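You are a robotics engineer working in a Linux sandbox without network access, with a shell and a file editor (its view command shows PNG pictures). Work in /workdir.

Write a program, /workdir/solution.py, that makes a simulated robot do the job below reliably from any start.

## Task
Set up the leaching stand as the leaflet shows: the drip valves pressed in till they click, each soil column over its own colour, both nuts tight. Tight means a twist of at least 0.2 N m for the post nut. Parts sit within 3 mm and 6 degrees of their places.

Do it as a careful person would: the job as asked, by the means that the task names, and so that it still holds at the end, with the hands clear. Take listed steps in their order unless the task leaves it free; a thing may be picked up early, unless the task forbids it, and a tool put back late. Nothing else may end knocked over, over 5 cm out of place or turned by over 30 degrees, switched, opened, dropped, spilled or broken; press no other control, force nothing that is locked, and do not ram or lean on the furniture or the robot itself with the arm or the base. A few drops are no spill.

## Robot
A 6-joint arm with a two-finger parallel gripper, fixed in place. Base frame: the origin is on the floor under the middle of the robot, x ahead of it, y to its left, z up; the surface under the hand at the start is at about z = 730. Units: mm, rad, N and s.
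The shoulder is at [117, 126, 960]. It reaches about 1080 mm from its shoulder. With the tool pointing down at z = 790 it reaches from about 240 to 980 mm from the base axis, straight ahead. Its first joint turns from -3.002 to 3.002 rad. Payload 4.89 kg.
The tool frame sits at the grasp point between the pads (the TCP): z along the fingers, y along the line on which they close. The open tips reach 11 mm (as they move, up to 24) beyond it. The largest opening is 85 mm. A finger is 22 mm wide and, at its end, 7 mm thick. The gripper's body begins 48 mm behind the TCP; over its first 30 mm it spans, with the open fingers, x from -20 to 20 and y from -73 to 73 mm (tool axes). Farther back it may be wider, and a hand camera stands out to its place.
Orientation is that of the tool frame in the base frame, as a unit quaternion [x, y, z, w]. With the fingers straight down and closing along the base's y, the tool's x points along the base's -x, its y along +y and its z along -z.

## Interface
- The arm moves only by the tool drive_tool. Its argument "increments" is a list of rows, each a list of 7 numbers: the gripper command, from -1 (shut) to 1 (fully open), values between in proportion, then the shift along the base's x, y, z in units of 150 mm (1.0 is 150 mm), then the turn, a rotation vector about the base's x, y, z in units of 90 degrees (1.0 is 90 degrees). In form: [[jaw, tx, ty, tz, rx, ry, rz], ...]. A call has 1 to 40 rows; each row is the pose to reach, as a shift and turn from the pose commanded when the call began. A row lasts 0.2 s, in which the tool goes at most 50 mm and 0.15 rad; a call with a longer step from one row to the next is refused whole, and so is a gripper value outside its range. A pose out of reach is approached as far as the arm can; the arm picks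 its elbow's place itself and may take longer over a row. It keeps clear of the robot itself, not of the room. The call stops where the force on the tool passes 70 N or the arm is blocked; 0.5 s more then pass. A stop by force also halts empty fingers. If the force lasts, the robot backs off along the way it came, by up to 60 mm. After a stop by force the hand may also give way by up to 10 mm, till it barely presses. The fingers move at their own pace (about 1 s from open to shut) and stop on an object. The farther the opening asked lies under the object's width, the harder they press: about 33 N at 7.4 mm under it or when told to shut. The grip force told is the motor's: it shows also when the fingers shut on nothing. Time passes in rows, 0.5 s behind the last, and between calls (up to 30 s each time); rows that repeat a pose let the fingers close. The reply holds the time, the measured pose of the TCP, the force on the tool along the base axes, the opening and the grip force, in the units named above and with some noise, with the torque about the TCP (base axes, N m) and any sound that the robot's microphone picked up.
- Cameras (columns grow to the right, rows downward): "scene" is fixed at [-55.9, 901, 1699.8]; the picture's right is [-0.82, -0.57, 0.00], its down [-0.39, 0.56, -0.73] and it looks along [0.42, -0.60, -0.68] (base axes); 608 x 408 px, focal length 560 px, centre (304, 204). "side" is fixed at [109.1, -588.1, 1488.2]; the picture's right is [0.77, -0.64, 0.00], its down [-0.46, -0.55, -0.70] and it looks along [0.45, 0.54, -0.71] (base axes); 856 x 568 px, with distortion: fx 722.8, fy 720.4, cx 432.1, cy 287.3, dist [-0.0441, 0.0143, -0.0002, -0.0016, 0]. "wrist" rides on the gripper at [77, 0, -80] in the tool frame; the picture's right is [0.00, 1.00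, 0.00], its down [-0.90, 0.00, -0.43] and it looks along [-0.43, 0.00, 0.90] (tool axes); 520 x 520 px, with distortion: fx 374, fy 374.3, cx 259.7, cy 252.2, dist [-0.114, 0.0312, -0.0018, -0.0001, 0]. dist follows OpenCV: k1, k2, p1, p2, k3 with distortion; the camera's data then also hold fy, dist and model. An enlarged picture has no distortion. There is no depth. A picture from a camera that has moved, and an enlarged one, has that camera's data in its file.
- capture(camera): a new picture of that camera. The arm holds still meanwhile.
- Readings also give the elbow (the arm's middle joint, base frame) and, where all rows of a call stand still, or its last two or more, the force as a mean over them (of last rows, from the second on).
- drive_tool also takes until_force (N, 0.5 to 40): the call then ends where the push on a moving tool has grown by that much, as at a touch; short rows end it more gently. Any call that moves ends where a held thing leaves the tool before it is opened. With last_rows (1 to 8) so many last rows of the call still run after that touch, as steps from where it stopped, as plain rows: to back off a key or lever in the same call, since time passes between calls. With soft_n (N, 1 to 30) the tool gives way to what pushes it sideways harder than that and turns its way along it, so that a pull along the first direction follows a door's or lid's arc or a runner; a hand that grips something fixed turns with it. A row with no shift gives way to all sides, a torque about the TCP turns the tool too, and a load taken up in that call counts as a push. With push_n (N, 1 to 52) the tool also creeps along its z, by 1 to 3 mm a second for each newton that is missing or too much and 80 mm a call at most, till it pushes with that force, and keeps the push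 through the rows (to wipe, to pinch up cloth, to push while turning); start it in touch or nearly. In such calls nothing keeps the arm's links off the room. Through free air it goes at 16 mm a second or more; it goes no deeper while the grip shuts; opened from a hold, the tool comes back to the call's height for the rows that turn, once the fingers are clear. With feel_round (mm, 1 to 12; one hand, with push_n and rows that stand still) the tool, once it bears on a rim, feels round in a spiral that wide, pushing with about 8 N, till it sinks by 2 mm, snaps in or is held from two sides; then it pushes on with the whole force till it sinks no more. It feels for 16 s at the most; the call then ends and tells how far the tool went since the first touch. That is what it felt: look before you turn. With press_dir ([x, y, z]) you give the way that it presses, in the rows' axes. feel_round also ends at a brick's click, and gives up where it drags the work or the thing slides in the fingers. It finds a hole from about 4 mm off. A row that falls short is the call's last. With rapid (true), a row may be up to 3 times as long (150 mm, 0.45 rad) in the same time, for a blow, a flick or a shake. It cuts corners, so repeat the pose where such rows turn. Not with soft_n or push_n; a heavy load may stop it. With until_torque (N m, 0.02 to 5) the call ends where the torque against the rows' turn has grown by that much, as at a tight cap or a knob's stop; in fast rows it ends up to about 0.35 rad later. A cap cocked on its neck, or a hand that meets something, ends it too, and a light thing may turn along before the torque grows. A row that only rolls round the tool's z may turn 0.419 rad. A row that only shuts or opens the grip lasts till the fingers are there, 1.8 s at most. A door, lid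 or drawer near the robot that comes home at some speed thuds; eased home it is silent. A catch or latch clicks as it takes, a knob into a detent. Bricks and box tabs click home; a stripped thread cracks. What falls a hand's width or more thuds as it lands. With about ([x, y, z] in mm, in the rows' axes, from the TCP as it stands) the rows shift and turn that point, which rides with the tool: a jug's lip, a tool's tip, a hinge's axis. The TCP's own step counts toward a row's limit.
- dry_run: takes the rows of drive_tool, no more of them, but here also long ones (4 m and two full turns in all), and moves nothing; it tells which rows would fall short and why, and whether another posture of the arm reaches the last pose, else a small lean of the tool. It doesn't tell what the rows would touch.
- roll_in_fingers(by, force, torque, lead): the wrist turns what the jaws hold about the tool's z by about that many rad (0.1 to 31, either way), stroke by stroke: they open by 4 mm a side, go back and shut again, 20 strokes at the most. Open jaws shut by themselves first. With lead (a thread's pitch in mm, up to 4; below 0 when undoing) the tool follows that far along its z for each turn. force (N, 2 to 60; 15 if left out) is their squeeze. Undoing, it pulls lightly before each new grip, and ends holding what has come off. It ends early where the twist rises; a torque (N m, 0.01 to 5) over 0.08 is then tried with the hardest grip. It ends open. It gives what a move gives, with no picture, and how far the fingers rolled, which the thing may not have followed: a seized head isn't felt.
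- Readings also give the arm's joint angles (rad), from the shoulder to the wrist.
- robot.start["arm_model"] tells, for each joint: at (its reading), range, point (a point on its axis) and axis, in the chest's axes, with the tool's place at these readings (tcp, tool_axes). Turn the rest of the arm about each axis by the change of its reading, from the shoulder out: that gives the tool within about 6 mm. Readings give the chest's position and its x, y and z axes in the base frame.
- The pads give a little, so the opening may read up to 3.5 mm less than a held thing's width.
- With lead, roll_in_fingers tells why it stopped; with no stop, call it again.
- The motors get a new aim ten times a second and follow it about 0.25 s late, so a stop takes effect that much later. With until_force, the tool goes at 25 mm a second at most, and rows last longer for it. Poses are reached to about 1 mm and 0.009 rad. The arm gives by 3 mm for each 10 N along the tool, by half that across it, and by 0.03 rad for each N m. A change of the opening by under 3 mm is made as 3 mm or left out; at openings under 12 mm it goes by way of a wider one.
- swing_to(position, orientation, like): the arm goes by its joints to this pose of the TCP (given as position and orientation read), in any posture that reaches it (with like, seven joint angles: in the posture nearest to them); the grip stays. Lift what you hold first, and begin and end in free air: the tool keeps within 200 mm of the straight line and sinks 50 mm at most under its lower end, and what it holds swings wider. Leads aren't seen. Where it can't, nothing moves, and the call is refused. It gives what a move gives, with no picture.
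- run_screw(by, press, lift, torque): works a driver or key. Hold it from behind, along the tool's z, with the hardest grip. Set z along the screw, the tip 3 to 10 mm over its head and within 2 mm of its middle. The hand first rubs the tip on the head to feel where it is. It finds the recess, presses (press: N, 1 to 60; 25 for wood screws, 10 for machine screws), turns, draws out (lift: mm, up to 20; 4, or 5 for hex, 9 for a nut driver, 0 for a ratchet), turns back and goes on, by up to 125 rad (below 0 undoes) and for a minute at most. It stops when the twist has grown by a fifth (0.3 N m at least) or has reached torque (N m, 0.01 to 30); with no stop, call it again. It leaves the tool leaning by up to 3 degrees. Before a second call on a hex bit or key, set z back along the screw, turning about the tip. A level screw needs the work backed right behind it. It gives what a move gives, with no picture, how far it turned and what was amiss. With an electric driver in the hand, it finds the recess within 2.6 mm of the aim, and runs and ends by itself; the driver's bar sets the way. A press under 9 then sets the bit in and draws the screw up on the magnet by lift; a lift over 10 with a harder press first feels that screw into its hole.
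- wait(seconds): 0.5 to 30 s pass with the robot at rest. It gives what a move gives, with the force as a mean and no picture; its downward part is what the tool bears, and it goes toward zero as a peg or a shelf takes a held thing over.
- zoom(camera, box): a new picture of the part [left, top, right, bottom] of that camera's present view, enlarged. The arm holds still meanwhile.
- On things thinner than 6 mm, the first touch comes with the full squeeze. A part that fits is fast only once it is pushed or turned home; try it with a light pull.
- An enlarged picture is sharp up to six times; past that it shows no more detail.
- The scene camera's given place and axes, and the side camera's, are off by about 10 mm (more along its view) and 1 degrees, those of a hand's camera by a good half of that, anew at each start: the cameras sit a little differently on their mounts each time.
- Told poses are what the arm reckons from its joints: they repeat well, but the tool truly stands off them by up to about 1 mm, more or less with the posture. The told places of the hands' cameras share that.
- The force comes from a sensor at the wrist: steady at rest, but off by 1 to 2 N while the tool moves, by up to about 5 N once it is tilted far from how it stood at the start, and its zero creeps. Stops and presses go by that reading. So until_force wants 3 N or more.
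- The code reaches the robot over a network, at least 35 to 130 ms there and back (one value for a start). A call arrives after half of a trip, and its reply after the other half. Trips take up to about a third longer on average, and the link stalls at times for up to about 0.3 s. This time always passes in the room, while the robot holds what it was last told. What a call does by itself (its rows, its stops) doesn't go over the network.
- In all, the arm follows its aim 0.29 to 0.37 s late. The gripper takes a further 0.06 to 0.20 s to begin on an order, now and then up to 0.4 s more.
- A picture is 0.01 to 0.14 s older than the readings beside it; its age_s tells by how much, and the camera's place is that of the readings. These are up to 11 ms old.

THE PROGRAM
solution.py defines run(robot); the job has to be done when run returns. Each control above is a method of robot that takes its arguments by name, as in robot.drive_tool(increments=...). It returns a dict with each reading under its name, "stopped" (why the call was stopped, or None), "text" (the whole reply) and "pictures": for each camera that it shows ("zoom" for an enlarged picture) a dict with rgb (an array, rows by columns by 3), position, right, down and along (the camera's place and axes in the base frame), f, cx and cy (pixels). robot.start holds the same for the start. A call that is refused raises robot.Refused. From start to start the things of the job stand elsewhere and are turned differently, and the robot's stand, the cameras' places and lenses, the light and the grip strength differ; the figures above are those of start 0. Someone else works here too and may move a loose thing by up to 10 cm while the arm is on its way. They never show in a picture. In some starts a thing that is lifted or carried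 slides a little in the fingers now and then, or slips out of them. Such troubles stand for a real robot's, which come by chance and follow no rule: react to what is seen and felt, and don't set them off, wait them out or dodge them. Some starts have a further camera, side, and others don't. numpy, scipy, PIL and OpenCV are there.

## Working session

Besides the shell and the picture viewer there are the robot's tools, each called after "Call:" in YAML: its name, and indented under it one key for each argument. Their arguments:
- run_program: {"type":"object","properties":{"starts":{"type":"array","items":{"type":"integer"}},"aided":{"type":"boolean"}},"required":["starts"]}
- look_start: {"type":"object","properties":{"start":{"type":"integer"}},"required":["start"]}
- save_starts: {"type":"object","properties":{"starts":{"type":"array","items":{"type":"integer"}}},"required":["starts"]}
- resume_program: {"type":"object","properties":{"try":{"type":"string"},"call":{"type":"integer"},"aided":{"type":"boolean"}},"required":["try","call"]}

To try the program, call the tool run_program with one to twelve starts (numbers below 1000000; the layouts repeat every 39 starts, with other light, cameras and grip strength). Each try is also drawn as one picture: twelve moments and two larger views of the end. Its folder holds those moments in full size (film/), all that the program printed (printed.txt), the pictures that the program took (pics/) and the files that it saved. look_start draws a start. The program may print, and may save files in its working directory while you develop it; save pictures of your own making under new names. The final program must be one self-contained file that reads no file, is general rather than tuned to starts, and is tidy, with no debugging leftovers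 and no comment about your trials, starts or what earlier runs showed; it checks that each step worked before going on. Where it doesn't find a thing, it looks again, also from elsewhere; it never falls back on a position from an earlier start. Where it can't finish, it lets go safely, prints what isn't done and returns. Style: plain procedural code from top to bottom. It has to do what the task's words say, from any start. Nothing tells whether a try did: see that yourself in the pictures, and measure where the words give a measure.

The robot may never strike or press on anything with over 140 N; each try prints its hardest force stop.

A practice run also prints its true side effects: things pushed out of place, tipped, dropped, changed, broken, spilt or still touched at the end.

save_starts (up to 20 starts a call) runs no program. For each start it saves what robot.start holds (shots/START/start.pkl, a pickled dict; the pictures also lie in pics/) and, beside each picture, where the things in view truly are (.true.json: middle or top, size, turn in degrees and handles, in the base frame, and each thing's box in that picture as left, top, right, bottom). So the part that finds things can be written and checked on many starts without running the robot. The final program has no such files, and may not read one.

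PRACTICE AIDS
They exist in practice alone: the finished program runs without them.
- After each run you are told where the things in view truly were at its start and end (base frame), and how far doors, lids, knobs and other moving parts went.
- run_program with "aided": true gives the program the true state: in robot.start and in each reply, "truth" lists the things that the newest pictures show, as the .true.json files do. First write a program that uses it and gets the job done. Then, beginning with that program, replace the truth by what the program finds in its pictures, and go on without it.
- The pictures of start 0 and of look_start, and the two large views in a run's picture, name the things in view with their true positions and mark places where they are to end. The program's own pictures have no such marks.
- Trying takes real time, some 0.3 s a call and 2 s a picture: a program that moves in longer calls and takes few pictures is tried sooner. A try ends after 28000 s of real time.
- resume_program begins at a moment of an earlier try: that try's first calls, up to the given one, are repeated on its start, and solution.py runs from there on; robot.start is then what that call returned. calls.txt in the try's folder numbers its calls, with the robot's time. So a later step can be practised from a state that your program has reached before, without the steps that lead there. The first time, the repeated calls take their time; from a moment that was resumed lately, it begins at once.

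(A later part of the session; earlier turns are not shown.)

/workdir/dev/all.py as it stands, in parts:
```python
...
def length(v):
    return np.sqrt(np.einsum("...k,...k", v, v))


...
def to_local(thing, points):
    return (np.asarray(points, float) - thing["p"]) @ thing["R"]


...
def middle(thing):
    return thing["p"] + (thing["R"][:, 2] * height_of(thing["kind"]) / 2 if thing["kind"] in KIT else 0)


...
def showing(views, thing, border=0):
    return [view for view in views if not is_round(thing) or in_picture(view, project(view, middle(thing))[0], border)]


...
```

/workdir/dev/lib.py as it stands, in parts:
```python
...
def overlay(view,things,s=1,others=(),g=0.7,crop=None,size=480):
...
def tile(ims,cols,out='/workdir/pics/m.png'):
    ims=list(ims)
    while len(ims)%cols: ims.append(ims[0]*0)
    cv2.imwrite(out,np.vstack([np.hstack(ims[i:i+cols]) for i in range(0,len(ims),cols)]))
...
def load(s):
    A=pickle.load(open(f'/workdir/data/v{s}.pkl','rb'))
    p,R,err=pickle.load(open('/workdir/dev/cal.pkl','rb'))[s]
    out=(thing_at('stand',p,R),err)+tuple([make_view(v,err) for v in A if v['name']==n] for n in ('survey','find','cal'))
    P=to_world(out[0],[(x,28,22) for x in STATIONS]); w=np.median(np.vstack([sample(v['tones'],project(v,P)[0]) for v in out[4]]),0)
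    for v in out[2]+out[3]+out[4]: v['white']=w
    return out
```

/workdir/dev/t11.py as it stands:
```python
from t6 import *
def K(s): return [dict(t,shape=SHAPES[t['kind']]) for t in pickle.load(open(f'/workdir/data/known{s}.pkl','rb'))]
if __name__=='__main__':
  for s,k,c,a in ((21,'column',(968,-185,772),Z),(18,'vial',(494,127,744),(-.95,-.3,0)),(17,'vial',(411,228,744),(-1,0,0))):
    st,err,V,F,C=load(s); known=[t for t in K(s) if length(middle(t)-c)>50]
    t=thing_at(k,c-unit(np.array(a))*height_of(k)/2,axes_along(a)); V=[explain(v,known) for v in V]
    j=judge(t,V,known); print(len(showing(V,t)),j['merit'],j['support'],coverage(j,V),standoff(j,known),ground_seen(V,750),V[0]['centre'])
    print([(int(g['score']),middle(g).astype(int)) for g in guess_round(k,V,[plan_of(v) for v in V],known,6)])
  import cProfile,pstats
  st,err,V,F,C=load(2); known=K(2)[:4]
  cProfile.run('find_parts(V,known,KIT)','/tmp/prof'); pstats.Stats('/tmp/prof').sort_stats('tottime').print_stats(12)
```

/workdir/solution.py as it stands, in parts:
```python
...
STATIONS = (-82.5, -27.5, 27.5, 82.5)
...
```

```bash
cd /workdir && cat dev/base.py dev/exp_common.py dev/e1.py dev/e2.py dev/e3.py dev/e4.py dev/e5.py dev/mk.sh dev/par.sh; cat dev/exp_data.py; cat dev/t6.py dev/t7.py
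```

```text
import numpy as np, cv2, pickle, time
from scipy.spatial.transform import Rotation as Rot
DOWN = np.diag([-1.0, 1.0, -1.0])
CAM = np.array([77.0, 0, -80.0])
CAMAX = np.array([[0,1,0],[-0.9027,0,-0.4303],[-0.4303,0,0.9027]]).T
S = {}
def rz(a): return Rot.from_rotvec([0,0,a]).as_matrix()
def ry(a): return Rot.from_rotvec([0,a,0]).as_matrix()
def rx(a): return Rot.from_rotvec([a,0,0]).as_matrix()
def note(r):
    S['r']=r; S['p']=np.array(r['position'],float); S['R']=Rot.from_quat(r['orientation']).as_matrix(); return r
def init(robot):
    note(robot.start); S['cp']=S['p'].copy(); S['cR']=S['R'].copy(); S['jaw']=1.0
def go(robot, p=None, R=None, w=None, step=45, hold=0, verbose=False, **kw):
    p = S['cp'] if p is None else np.array(p,float); R = S['cR'] if R is None else R
    if w is not None: S['jaw']=float(np.clip(w/42.5-1,-1,1))
    d=p-S['cp']; rv=Rot.from_matrix(R@S['cR'].T).as_rotvec()
    n=int(max(1,np.ceil(np.linalg.norm(d)/step),np.ceil(np.linalg.norm(rv)/0.14)))
    rows=[[S['jaw'],*(d*k/n/150),*(rv*k/n/(np.pi/2))] for k in range(1,n+1)]
    rows+= [rows[-1]]*hold
    r=note(robot.drive_tool(increments=[[float(x) for x in q] for q in rows],**kw))
    if r['stopped']:
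        S['cp']=S['p'].copy(); S['cR']=S['R'].copy()
    else:
        S['cp']=p.copy(); S['cR']=R.copy()
    if verbose or r['stopped']: print('go',np.round(p,1),r['text'].replace('\n',' | '), list(r['pictures']))
    return r
def campose(target, dist, yaw=0, pitch=0):
    """camera looks at target; pitch from straight down towards heading yaw"""
    R = rz(yaw)@ry(-pitch+np.arcsin(0.4303))@DOWN
    along = R@CAMAX[:,2]
    return np.array(target,float)-along*dist-R@CAM, R
def sv(n, r):
    for k,p in r['pictures'].items():
        cv2.imwrite(f'{n}.png', p['rgb'][:,:,::-1]); q=dict(p); q['tp']=S['p']; q['tR']=S['R']; q['truth']=r.get('truth'); pickle.dump(q,open(f'{n}.pkl','wb'))
Z=np.array([0,0,1.0])
def ik(p,R):
    zt=R[:,2]; W=np.array(p)-242*zt-[60,0,960]
    rho=np.hypot(W[0],W[1])
    if rho<160: return None
    q1=np.arctan2(W[1],W[0])-np.arcsin(134/rho)
    u=np.array([np.cos(q1),np.sin(q1),0]); v=np.array([-u[1],u[0],0])
    q6=np.arccos(np.clip(zt@v,-1,1)); phi=np.arctan2(-zt@u,-zt[2])
    e=np.cos(phi)*u-np.sin(phi)*Z
    a,b=W@u-100*np.cos(phi),W[2]+100*np.sin(phi)
    c=(a*a+b*b-425**2-392**2)/(2*425*392)
    if abs(c)>1: return None
    q4=np.arccos(c); q2=np.arctan2(a,b)-np.arctan2(392*np.sin(q4),425+392*c)
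    q7=np.arctan2(R[:,0]@np.cross(e,zt),-R[:,0]@e)
    return np.array([q1,q2,0,q4,q2+q4-phi,q6,q7])
def euler(R): return Rot.from_matrix(R@DOWN).as_euler('ZYX')
def frome(e): return Rot.from_euler('ZYX',e).as_matrix()@DOWN
def mv(robot,p=None,R=None,w=None,step=45,hold=0,verbose=False,**kw):
    p0,R0=S['p'],S['R']
    p=p0 if p is None else np.array(p,float); R=R0 if R is None else R
    if w is not None: S['jaw']=float(np.clip(w/42.5-1,-1,1))
    e0,e1=euler(R0),euler(R); q0,q1=ik(p0,R0),ik(p,R)
    if q1 is None: print('unreachable',p); return None
    want=(q1[0]-q1[6])-(q0[0]-q0[6])
    e1[0]+=2*np.pi*np.round((want-(e1[0]-e0[0]))/(2*np.pi))
    n=int(max(1,np.ceil(np.linalg.norm(p-p0)/step),np.ceil(np.linalg.norm(e1-e0)/0.135)))
    if n+hold>40:
        mv(robot,(p+p0)/2,frome((e0+e1)/2),step=step,**kw); return mv(robot,p,R,step=step,hold=hold,verbose=verbose,**kw)
    rows=[[S['jaw'],*((p-p0)*k/n/150),*(Rot.from_matrix(frome(e0+(e1-e0)*k/n)@R0.T).as_rotvec()/(np.pi/2))] for k in range(1,n+1)]
    rows+=[rows[-1]]*hold
    r=note(robot.drive_tool(increments=[[float(x) for x in q] for q in rows],**kw))
    err=S['p']-p
    if verbose or (not r['stopped'] and np.linalg.norm(err)>14): print('mv',np.round(p,1),brief(r))
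    return r
def brief(r):
    return ' | '.join(l for l in r['text'].split('\n') if not l.startswith(('chest','elbow','joint','orientation')))
np.set_printoptions(precision=2,suppress=True,linewidth=170)
def short(r):
    return f"t{r['t']} p{r['position']} F{r['contact_force']} T{r['ft_torque']} w{r['width']} g{r['grasp_force']} " + ' | '.join(l for l in r['text'].split('\n') if not l.startswith(('chest','elbow','joint','orientation','t:','position','contact_force','ft_torque','width','grasp_force')))
def toolR(z,y):
    z=unit(np.array(z,float)); y=unit(y-z*(y@z)); return np.column_stack([np.cross(y,z),y,z])
def snap(robot,n,target=None,half=60):
    if target is None: box=[0,0,520,520]
    else:
        l=(target-(S['p']+S['R']@CAM))@(S['R']@CAMAX); u=l[:2]/l[2]*374+[260,252]; h=min(250,max(45,half/l[2]*374)); u=np.clip(u,h,520-h); box=[int(x) for x in (*(u-h),*(u+h))]
    r=robot.zoom(camera='wrist',box=box); sv(n,r); return make_view(r['pictures']['zoom'],ERR)
def pick(robot,t,p,R,w,up=900,squeeze=0):
    mv(robot,[*S['p'][:2],max(S['p'][2],950)])
    mv(robot,[*p[:2],950],R,w=w); mv(robot,p+[0,0,40],R); mv(robot,p,R,step=10,hold=1,until_force=10)
    r=mv(robot,p,R,w=squeeze,hold=5); print('grip',short(r))
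    H=(S['R'].T@(t['p']-S['p']),S['R'].T@t['R'])
    mv(robot,p+[0,0,30],R,step=10); r=mv(robot,[*p[:2],950],R,hold=2); print('lifted',short(r))
    return H
def held(t,H): return dict(t,p=S['p']+S['R']@H[0],R=S['R']@H[1])
def refit(robot,t,H,n):
    h=held(t,H); v=snap(robot,n,middle(h),50); f=fit(h,[v],reaches=(3,2,1.2),play=(3,.3,3,.01,.1,.01),axes=S['R'])
    print('refit',(f['p']-h['p'])@S['R'],spin_of(f['R']@h['R'].T)@S['R']/DEG,f['support'])
    return (S['R'].T@(f['p']-S['p']),S['R'].T@f['R'])
def steps(robot,n,d,lim,R=None):
    p=S['p'].copy(); R=S['R']
    for k in range(n):
        r=mv(robot,p+[0,0,-d*(k+1)],R,hold=2); print(' ',short(r))
        if abs(r['contact_force'][2])>lim: break
SX,SY=STAND['R'][:,0],STAND['R'][:,1]
def run(robot):
    init(robot)
    for k,i in enumerate((7,8,9)):
        t=PARTS[i]; H=pick(robot,t,t['p']+[0,0,53],DOWN,50)
        if k==0: refit(robot,t,H,'vial_held')
        R=toolR(-Z,SY); g=to_world(STAND,[STATIONS[k],0,10]); p=g-R@H[0]
        mv(robot,[*p[:2],950],R); mv(robot,p+[0,0,25],R,hold=2)
        if k==0: snap(robot,'vial_hover',g+[0,0,20],70)
        r=mv(robot,p-[0,0,3],R,step=4,until_force=8); print('in',p,short(r))
        r=mv(robot,w=50,hold=3); print(short(r)); mv(robot,[*p[:2],950],R)
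    t=PARTS[16]; a=t['R'][:,2]; a=unit(a*[1,1,0]); 
    tl=35*DEG
    R=toolR(-np.cos(tl)*Z-np.sin(tl)*a,np.cross(Z,a)); 
    c=middle(t); c[2]=730+1.5+11*np.sin(tl)+23.7*np.cos(tl); c+=a*12
    print(ik(c,R))
    H=pick(robot,t,c,R,50); H=refit(robot,t,H,'vial2_held')
    ax=H[1][:,2]; ang=np.arccos(-ax[2]); print('angle',ang/DEG,ax)
    R=toolR(-np.cos(ang)*Z+np.sin(ang)*(-SY),SX); 
    if (R@ax)[2]<0.9: R=toolR(R[:,2],-SX)
    R=spin(np.cross(R@ax,Z))@R
    g=to_world(STAND,[STATIONS[3],0,10]); p=g-R@H[0]; print(R@ax,ik(p,R))
    mv(robot,[*p[:2],950],R); mv(robot,p+[0,0,25],R,hold=2); snap(robot,'vial2_hover',g+[0,0,20],70)
    r=mv(robot,p-[0,0,3],R,step=4,until_force=8); print('in',p,short(r))
    r=mv(robot,w=42,hold=3); print(short(r)); mv(robot,p-R[:,2]*60,R); mv(robot,[*S['p'][:2],950],R)
    # valve bar
    b=dict(p=np.array([543,409,745.]),R=spin(2*DEG*Z),shape=make_shape(boxes=[(-145,145,-18,18,0,12)],lines=rectangle(-100,100,-16.4,-13,12)+rectangle(-100,100,13,16.4,12),sunk=[(x,0,4.1,11) for x in STATIONS]+[(x,0,5.8,11) for x in POSTS]))
    V=[]
    for yaw in (0,90):
        p,R=campose(b['p'],280,yaw*DEG,10*DEG); mv(robot,p,R,hold=2); V.append(snap(robot,'bar%d'%yaw,b['p'],160))
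    b=fit(b,V); print(b['p'],spin_of(b['R'])/DEG,b['support'])
    H=pick(robot,b,b['p']+[0,0,21],toolR(-Z,b['R'][:,1]),50)
    Rb=STAND['R']; R=Rb@H[1].T; g=to_world(STAND,[0,0,72]); p=g-R@H[0]
    mv(robot,[*p[:2],950],R); mv(robot,p+[0,0,90],R,hold=2); snap(robot,'bar_hover'); snap(robot,'bar_hover1',to_world(STAND,[-130,0,155]),40); snap(robot,'bar_hover2',to_world(STAND,[130,0,155]),40)
    r=mv(robot,p-[0,0,3],R,step=5,until_force=8); print('in',p,short(r))
    sv('side',robot.capture(camera='side'))
def run(robot):
    init(robot)
    # probe the camera bracket against the post with an empty hand
    R=toolR(-Z,SY); p=to_world(STAND,[STATIONS[0],0,80])
    mv(robot,[*p[:2],950],R,w=40); mv(robot,p,R,hold=2); steps(robot,8,2.5,5); mv(robot,[*p[:2],950],R)
    b=dict(p=np.array([543,409,745.]),R=spin(2*DEG*Z),shape=make_shape(boxes=[(-145,145,-18,18,0,12)],lines=rectangle(-100,100,-16.4,-13,12)+rectangle(-100,100,13,16.4,12),sunk=[(x,0,4.1,11) for x in STATIONS]+[(x,0,5.8,11) for x in POSTS]))
    V=[]
    for yaw in (0,90):
        p,R=campose(b['p'],280,yaw*DEG,10*DEG); mv(robot,p,R,hold=2,w=85); V.append(snap(robot,'bar%d'%yaw,b['p'],160))
    b=fit(b,V,play=(20,20,.3,.002,.002,.1)); print(b['p'],spin_of(b['R'])/DEG,b['support'])
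    H=pick(robot,b,b['p']+[0,0,21],toolR(-Z,b['R'][:,1]),50)
    Rb=STAND['R']; R=Rb@H[1].T; g=to_world(STAND,[0,0,72]); p=g-R@H[0]
    mv(robot,[*p[:2],950],R); mv(robot,p+[0,0,90],R,hold=2); snap(robot,'bar_hover'); snap(robot,'bar_hover2',to_world(STAND,[130,0,155]),40)
    r=mv(robot,p-[0,0,3],R,step=5,until_force=8); print('in',p,short(r))
    sv('side',robot.zoom(camera='side',box=[250,120,500,370]))
def run(robot):
    init(robot); S['jaw']=-1.0
    R=S['R']; p=np.array([530.8,66.54,822.05])
    for k in range(3):
        r=mv(robot,p-[0,0,5],R,step=5,until_force=12); print('in',short(r))
    r=mv(robot,w=50,hold=3); print(short(r)); mv(robot,[*p[:2],950],R)
    t=PARTS[1]; a=unit(t['R'][:,2]*[1,1,0]); tl=45*DEG
    R=toolR(-np.cos(tl)*Z-np.sin(tl)*a,np.cross(Z,a))
    if R[2,0]<0: R=toolR(R[:,2],-R[:,1])
    c=to_world(t,[0,0,24]); c[2]=730+1.5+11*np.sin(tl)+24.4*np.cos(tl); c+=a*(24.4*np.sin(tl)-11*np.cos(tl))
    print(ik(c,R))
    H=pick(robot,t,c,R,36); H=refit(robot,t,H,'valve_held')
    ax=H[1][:,2]; ang=np.arccos(-ax[2]); print('angle',ang/DEG,ax)
    R=toolR(-np.cos(ang)*Z+np.sin(ang)*(-SY),SX); 
    if (R@ax)[2]<0.9: R=toolR(R[:,2],-SX)
    R=spin(np.cross(R@ax,Z))@R
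    g=to_world(STAND,[STATIONS[1],0,68]); p=g-R@H[0]; print(R@ax,ik(p,R),p)
    mv(robot,[*p[:2],950],R); mv(robot,p+[0,0,20],R,hold=2); snap(robot,'valve_hover',g+[0,0,30],50)
    steps(robot,18,2,40); snap(robot,'valve_in',g+[0,0,30],50)
    sv('side',robot.zoom(camera='side',box=[300,170,450,320]))
def run(robot):
    init(robot); S['jaw']=-1.0
    R=S['R']; p=S['p'].copy()
    mv(robot,p+[0,0,1],R); r=mv(robot,p+[0,0,1],R,w=36,hold=3); print(short(r)); g=to_world(STAND,[STATIONS[1],0,68])
    snap(robot,'valve_free',g+[0,0,30],50)
    mv(robot,p-R[:,2]*50,R); mv(robot,[*S['p'][:2],950],R)
    R=toolR(-Z,SX); mv(robot,[*g[:2],950],R,w=0); mv(robot,g+[0,0,42+24+10],R,hold=2)
    v=snap(robot,'valve_pre',g+[0,0,30],50); f=fit(thing_at('valve',g+[0,0,3]),[v],play=(.1,.1,10,.001,.001,.001)); print('pre',f['p']-g,f['support'])
    steps(robot,18,1.5,40); mv(robot,g+[0,0,42+24+14],R,hold=2)
    v=snap(robot,'valve_post',g+[0,0,30],50); f=fit(thing_at('valve',g),[v],play=(.1,.1,10,.001,.001,.001)); print('post',f['p']-g,f['support'])
    mv(robot,[*g[:2],980],R,w=85)
    b=dict(p=np.array([541,479,745.]),R=spin(2*DEG*Z),shape=make_shape(boxes=[(-145,145,-20,20,0,10)],lines=rectangle(-145,145,-20,20,10,5),sunk=[(x,0,12.3,8.8) for x in STATIONS]+[(x,0,3.3,8.8) for x in POSTS]))
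    V=[]
    for yaw in (0,90):
        p,R=campose(b['p'],280,yaw*DEG,10*DEG); mv(robot,p,R,hold=2,w=85); V.append(snap(robot,'bar%d'%yaw,b['p'],160))
    b=fit(b,V,play=(20,20,.3,.002,.002,.1)); print(b['p'],spin_of(b['R'])/DEG,b['support'])
    H=pick(robot,b,b['p']+[0,0,20],toolR(-Z,b['R'][:,1]),54)
    Rb=STAND['R']; R=Rb@H[1].T; g=to_world(STAND,[0,0,135]); p=g-R@H[0]
    mv(robot,[*p[:2],950],R); mv(robot,p+[0,0,28],R,hold=2); print(p)
    for k in range(3):
        r=mv(robot,p-[0,0,5],R,step=4,until_force=12); print('in',short(r))
    r=mv(robot,w=54,hold=3); mv(robot,[*p[:2],950],R)
    t=PARTS[4]; H=pick(robot,t,t['p']+[0,0,26],DOWN,44); H=refit(robot,t,H,'nut_held')
    g=to_world(STAND,[-130,0,155]); R=DOWN; p=g-R@H[0]; print(H[0],p)
    mv(robot,[*p[:2],950],R); mv(robot,p+[0,0,8],R,hold=2); snap(robot,'nut_hover',g,40)
    steps(robot,10,1.5,10)
    sv('side',robot.zoom(camera='side',box=[280,220,390,330]))
    r=note(robot.roll_in_fingers(by=12,force=15,torque=0.3,lead=1)); print(short(r), r['joint angles'])
    sv('side2',robot.zoom(camera='side',box=[280,220,390,330]))
def run(robot):
    init(robot); S['jaw']=0.0
    g=to_world(STAND,[-130,0,145])
    for k in range(4):
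        v=snap(robot,'nut%d'%k,g,40); f=fit(thing_at('nut',S['p']-[0,0,25]),[v],play=(1,1,10,.001,.001,.001)); print('nut',f['p']-g,f['support'])
        r=note(robot.roll_in_fingers(by=31,force=15,torque=0.3,lead=1)); print(short(r), r['joint angles'][6],r['stopped'],[k for k in r if k not in robot.start])
    mv(robot,[*S['p'][:2],960])
    t=PARTS[5]; H=pick(robot,t,t['p']+[0,0,27],DOWN,44)
    g=to_world(STAND,[130,0,155]); R=DOWN; p=g-R@H[0]; print(H[0],p)
    mv(robot,[*p[:2],950],R); mv(robot,p+[0,0,8],R,hold=2)
    for k in range(2):
        r=mv(robot,p-[0,0,8],R,step=3,until_force=8); print('in',short(r)[:90])
    for k in range(3):
        r=note(robot.roll_in_fingers(by=31,force=15,torque=0.35,lead=1)); print(short(r), r['joint angles'][6])
    mv(robot,[*S['p'][:2],960])
    for i,z,h in ((15,102,78),(12,175,42)):
        t=PARTS[i]; H=pick(robot,t,t['p']+[0,0,h],spin(Z*1.2)@DOWN,50); H=refit(robot,t,H,'held%d'%i)
        R=toolR(-Z,SY); g=to_world(STAND,[STATIONS[1],0,z]); p=g-R@H[0]
        mv(robot,[*S['p'][:2],1010]); mv(robot,[*p[:2],1010],R); mv(robot,p+[0,0,50 if i==15 else 20],R,hold=2); snap(robot,'hover%d'%i,g+[0,0,50],60); print(p)
        for k in range(3):
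            r=mv(robot,p-[0,0,10],R,step=4,until_force=8); print('in',short(r)[:90])
        mv(robot,w=50,hold=3); mv(robot,[*p[:2],1010],R); mv(robot,[446,-221,1010],R)
    sv('side',robot.zoom(camera='side',box=[260,130,480,350]))
#!/bin/bash
cd /workdir; cat src/*.py dev/base.py dev/exp_data.py dev/exp_common.py dev/$1 > solution.py
export OMP_NUM_THREADS=1 OPENBLAS_NUM_THREADS=1; (python $1 $(seq 0 12) > /tmp/a.txt 2>&1 &  python $1 $(seq 13 25) > /tmp/b.txt 2>&1; wait); cat /tmp/a.txt /tmp/b.txt | sed 's/\([ \/]\)0\./\1./g'
ERR=np.array([1.0707350591802847, 3.044784120032289, 4.6427892071384145, 0.0035959358739797984, -0.00957266103261542, 0.004381723377863202])
STAND=thing_at("stand",[530.952515136638, 67.03644666673833, 729.4178207873861],[[0.8697536186653655, -0.4934862134026664, 0.0], [0.49348621340266646, 0.8697536186653654, 0.0], [0.0, 0.0, 1.0]])
PARTS=[thing_at('valve',[502.60420316503905, -209.3748781702343, 746.9536374493431],[[-0.010645089817007958, 0.19429638247279019, 0.9808851093888498], [0.0016999302502144755, 0.9809427889149462, -0.19428935923748264], [-0.9999418944618395, -0.00040079141013688507, -0.010772514391418615]]),
thing_at('valve',[353.2578062426936, -278.53951296814324, 739.8143155818616],[[-0.011298507661936913, -0.8502968061227246, 0.5261821787386066], [-0.01829652258952844, 0.5263034685367204, 0.8500999331063075], [-0.9997687637577723, -2.2443511884562822e-05, -0.0215039184927944]]),
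thing_at('valve',[688.6443998032141, -278.69550194446634, 741.5844307256784],[[-0.08627229079106381, 0.36497282955636084, 0.9270123653583516], [0.031010918870321983, 0.9310144656466646, -0.36366246392427465], [-0.9957888404438369, -0.0026264885835566745, -0.09163889351820008]]),
thing_at('valve',[665.4124393809864, -286.68435253526815, 747.9510993376339],[[0.037873381343879006, -0.4276253211224965, -0.9031623285547635], [-0.017411348564081493, -0.9039559590806615, 0.4272709549966407], [-0.9991308482509992, -0.0004569217033366751, -0.04168140227722487]]),
thing_at('nut',[447.6530192994139, -139.7677067002372, 737.9999998934527],[[0.9999999999997791, 9.339168891175505e-14, 6.648113895113529e-07], [-9.002114446406682e-15, 0.9999999999999918, -1.26870403608481e-07], [-6.648113895113596e-07, 1.2687040360844712e-07, 0.999999999999771]]),
thing_at('nut',[398.5429699701706, -320.7047479177479, 737.9999987418504],[[0.9999999999999968, -7.956269003125936e-14, 8.047158219893291e-08], [1.2851462015890554e-13, 0.9999999999998153, -6.080325713842436e-07], [-8.047158219886955e-08, 6.08032571384252e-07, 0.999999999999812]]),
thing_at('column',[704.2834265757201, -154.54946687341837, 729.9999983959235],[[0.9999999999993153, -3.156098281605359e-13, -1.170185702028121e-06], [-7.682543315551868e-13, 0.9999999999995711, -9.262128579127047e-07], [1.1701857020279113e-06, 9.262128579129696e-07, 0.9999999999988864]]),
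thing_at('vial',[464.9754521621952, 315.46857734128486, 737.9999972232924],[[0.9999999999998616, 9.216657211355224e-13, -5.261866074118291e-07], [-6.721952429785994e-13, 0.9999999999998875, 4.741191486420998e-07], [5.261866074122069e-07, -4.7411914864168055e-07, 0.9999999999997492]]),
thing_at('vial',[536.9466304212854, 318.4230829759143, 737.9999921675745],[[0.9999999999998529, 2.0895347704943967e-13, -5.42223439048125e-07], [1.875272897354891e-13, 0.9999999999997328, 7.311524279555454e-07], [5.422234390481328e-07, -7.311524279555395e-07, 0.9999999999995858]]),
thing_at('vial',[617.973582473988, 274.8976349606345, 737.999999078666],[[0.9999999999996492, 3.5635582482354837e-13, -8.377455569424442e-07], [3.316908902488896e-13, 0.9999999999996626, 8.213861414363809e-07], [8.377455569424547e-07, -8.213861414363705e-07, 0.9999999999993118]]),
thing_at('column',[617.73217604194, -144.17769522024165, 737.9999950149178],[[0.9999999999980188, -3.1033147985486786e-13, -1.9905718256885707e-06], [-5.776348407864557e-13, 0.9999999999999006, -4.460933443070125e-07], [1.990571825688511e-06, 4.4609334430727867e-07, 0.9999999999979194]]),
thing_at('column',[526.5165692872865, -317.61473582374134, 737.9999964563266],[[0.99999999999502, 5.7912550450763085e-12, -3.155938681898453e-06], [8.448523470481565e-13, 0.9999999999977893, 2.1027002511243126e-06], [3.155938681903653e-06, -2.1027002511165076e-06, 0.9999999999928093]]),
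thing_at('cup',[446.8420647604282, -221.82872814531265, 737.9999963790218],[[0.9999999999996745, 6.4677766585316e-13, 8.067963418604764e-07], [6.599045046588152e-13, 0.9999999999986885, -1.6195720504173075e-06], [-8.067963418604658e-07, 1.6195720504173128e-06, 0.999999999998363]]),
thing_at('cup',[559.5097932654497, -165.67196043522137, 737.9999903461159],[[0.9999999999999742, -8.624075682581438e-14, -2.26981937333863e-07], [-2.1091070393762668e-13, 0.9999999999991434, -1.308932428569655e-06], [2.269819373337814e-07, 1.308932428569669e-06, 0.9999999999991176]]),
thing_at('cup',[693.7312059292291, -199.98682584589227, 737.9999964849588],[[0.9999999999998415, -8.574540445769521e-14, -5.631961987422237e-07], [-9.035900936813897e-14, 0.999999999999951, -3.1278238838825926e-07], [5.631961987422229e-07, 3.1278238838826074e-07, 0.9999999999997925]]),
thing_at('column',[446.2813966305737, -286.74644428964234, 737.9999969782757],[[0.9999999999999504, -1.1959795906263274e-13, 3.150002305188386e-07], [-6.835455190140408e-14, 0.999999999999822, 5.965566210430569e-07], [-3.150002305188539e-07, -5.965566210430489e-07, 0.9999999999997724]]),
thing_at('vial',[715.8233366541426, 341.69268998028156, 743.8050024157058],[[-0.011202438491826908, -0.1026453397186316, 0.9946549349427082], [-0.0012325279758768194, 0.9947180145327921, 0.1026379678224813], [-0.9999364911066232, -7.614451220336256e-05, -0.011269780627312377]]),
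thing_at('cup',[670.1760495784196, -372.79691381116976, 746.1343020467315],[[0.0011272117541168791, 0.9965861486136147, 0.08255166736743831], [-0.013186746011961114, 0.08255935555078149, -0.9964989024282243], [-0.9999124157261361, 3.467740534337986e-05, 0.01323479029679542]])]
from lib import *
def fixed(s,st,V):
    f=f'/workdir/data/fixed{s}.pkl'
    if os.path.exists(f): return [dict(thing_at(k,p,R),merit=m) for k,p,R,m in pickle.load(open(f,'rb'))]
    P=[explain(v,[st]) for v in V]; known=[st]; st['merit']=1
    for k,z in (('leaflet',731),('holder mat',730),('rail mat',730),('valve bar',745),('guide bar',745)):
        g=[x for x in guess_flat(k,P,z,8 if 'mat' in k else 3) if not('mat' in k and any('mat' in o['kind'] and length(o['p']-x['p'])<200 for o in known))]
        known+=accept(g,V,known,{k:1},0.2)
    pickle.dump([(t['kind'],t['p'],t['R'],t['merit']) for t in known],open(f,'wb'))
    return known
def istrue(t,s):
    for x in truth(s):
        if x['name'].split()[-1]==t['kind'] and length(middle(t)-x['centre'])<4 and abs(tilt_of(t['R'])/DEG-x['tilt'])<12:
            if x['tilt']<10: return True
            return t['R'][:2,2]@[np.sin(x['yaw']*DEG),-np.cos(x['yaw']*DEG)]>0 or 'flip?'
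    return False
if __name__=='__main__':
  for s in map(int,sys.argv[1:]):
    st,err,V,F,C=load(s); known=fixed(s,st,V); print(s,[(t['kind'],round(float(t['merit']),2),int(spin_of(t['R'])[2]/DEG)) for t in known[1:]])
    for kinds in (('column','valve','cup'),('nut','vial')):
        t0=time.time(); V=[explain(v,known) for v in V]; plans=[plan_of(v) for v in V]; print('plans',round(time.time()-t0,1)); G=[]
        for k in kinds:
            t0=time.time(); g=guess_round(k,V,plans,known,KIT[k]*4); t1=time.time(); J=[judge(x,V,known) for x in g]; G+=g
            print(k,round(t1-t0,1),round(time.time()-t1,1),' '.join('%d/%.2f%s'%(x['score']/100,x['merit'],{True:'*',False:'','flip?':'~'}[istrue(x,s)]) for x in J))
        known+=accept(G,V,known,KIT,0.2)
from t6 import *
for s in map(int,sys.argv[1:]):
    st,err,V,F,C=load(s); known=fixed(s,st,V)[:4]; msg='%d fx %.2f %d |'%(s,min(t['merit'] for t in known[1:]),spin_of(known[3]['R'])[2]/DEG)
    t0=time.time(); A=find_parts(V,known,KIT)
    for k in KIT:
        a=[t for t in A if t['kind']==k]
        msg+=' %.2f'%min([t['merit'] for t in a]+[1])
        if len(a)<KIT[k]: msg+=' SHORT'+k
        if k in('column','cup','vial'): msg+=''.join(' BAD(%s %s %d)'%(k,middle(t).astype(int),tilt_of(t['R'])/DEG) for t in a if not istrue(t,s))
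    print(msg,int(time.time()-t0),len({t.get('colour') for t in A})-1,flush=True)
    pickle.dump([{k:v for k,v in t.items() if k!='shape'} for t in known+A],open(f'/workdir/data/known{s}.pkl','wb'))
```

View /workdir/start0/pics/000_side.png

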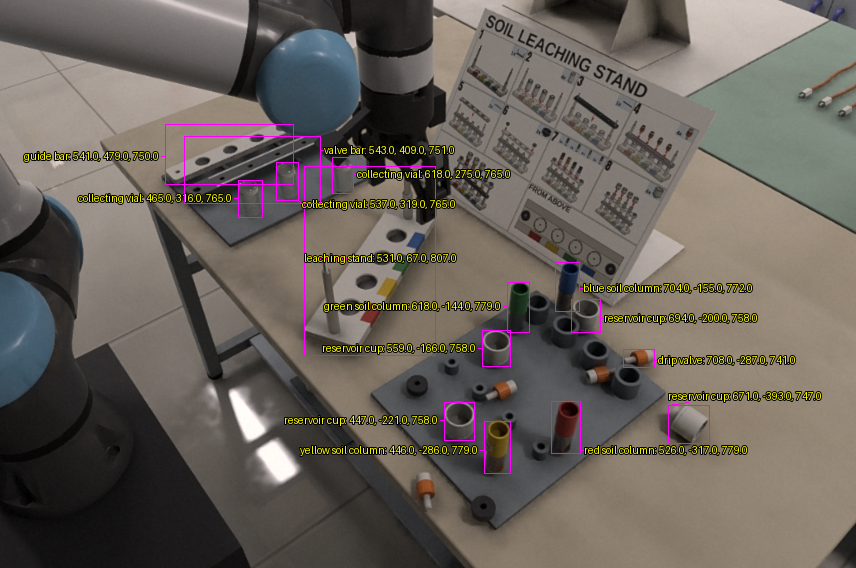

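```bash
cd /workdir/dev && cat > t14.py <<'E'
from t11 import *
ims=[]
for s in range(26):
    W=K(s); hm=[t for t in W if t['kind']=='holder mat'][0]; V=None
    for t in W:
        if t['kind'] in('valve','nut'):
            l=to_local(hm,middle(t)); a=t['R'][:,2]@hm['R']
            d=min(np.hypot(l[0]-111,l[1]-y) for y in STATIONS)
            if d<40:
                print(s,t['kind'],l.round(1),a.round(2),round(d,1))
                if V is None: V=load(s)[2]
                v=min(showing(V,t,40),key=lambda v:length((v['eye']-t['p'])[:2]))
                im=overlay(v,[],crop=(middle(t),55),size=200); cv2.putText(im,str(s),(3,15),0,.5,(0,255,255)); ims.append(im)
tile(ims,7)
E
python t14.py
```

```text
0 valve [100.  -52.1  17.4] [-0.91  0.42 -0.04] 27.0
1 valve [92.6  7.1 16.5] [ 0.07 -1.   -0.02] 27.5
3 valve [85.5  7.1 17.7] [-0.01  1.   -0.  ] 32.6
4 valve [  85.6 -104.8   16.9] [-0.09  1.   -0.01] 33.7
5 valve [ 85.8 -57.9  18. ] [0.94 0.35 0.02] 35.2
6 valve [ 83.  -11.8  16.9] [-0.33  0.94 -0.03] 32.1
7 valve [ 77.1 -31.6  17.6] [ 0.76 -0.65  0.03] 34.1
9 valve [149.7 -82.   16.5] [-0.5   0.87 -0.01] 38.7
12 nut [ 88.9 111.   15.8] [0.05 0.01 1.  ] 36.1
13 valve [ 86.  -67.3  16.9] [0.8  0.6  0.02] 29.2
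16 valve [ 82.6 -14.6  17.2] [-0.59 -0.81 -0.01] 31.2
16 valve [132.8  10.4  16.4] [-0.06 -1.   -0.02] 27.8
18 valve [130.3  -4.2  17.1] [ 0.99 -0.12 -0.01] 30.3
20 nut [128.4   1.1  15.1] [ 0.02 -0.03  1.  ] 31.6
21 valve [136.   67.6  16.1] [-0.34 -0.94 -0.01] 29.1
22 valve [81.4 14.7 17.9] [ 0.33 -0.95  0.01] 32.3
22 valve [138.7 -38.5  16.5] [ 0.07 -1.    0.05] 29.8
23 valve [136.8 -64.2  16.6] [0.06 1.   0.01] 31.7
24 valve [128.9   6.9  16.4] [-0.69 -0.72 -0.  ] 27.3
25 valve [76.1 26.8 17.4] [ 0.66  0.75 -0.01] 34.9
```

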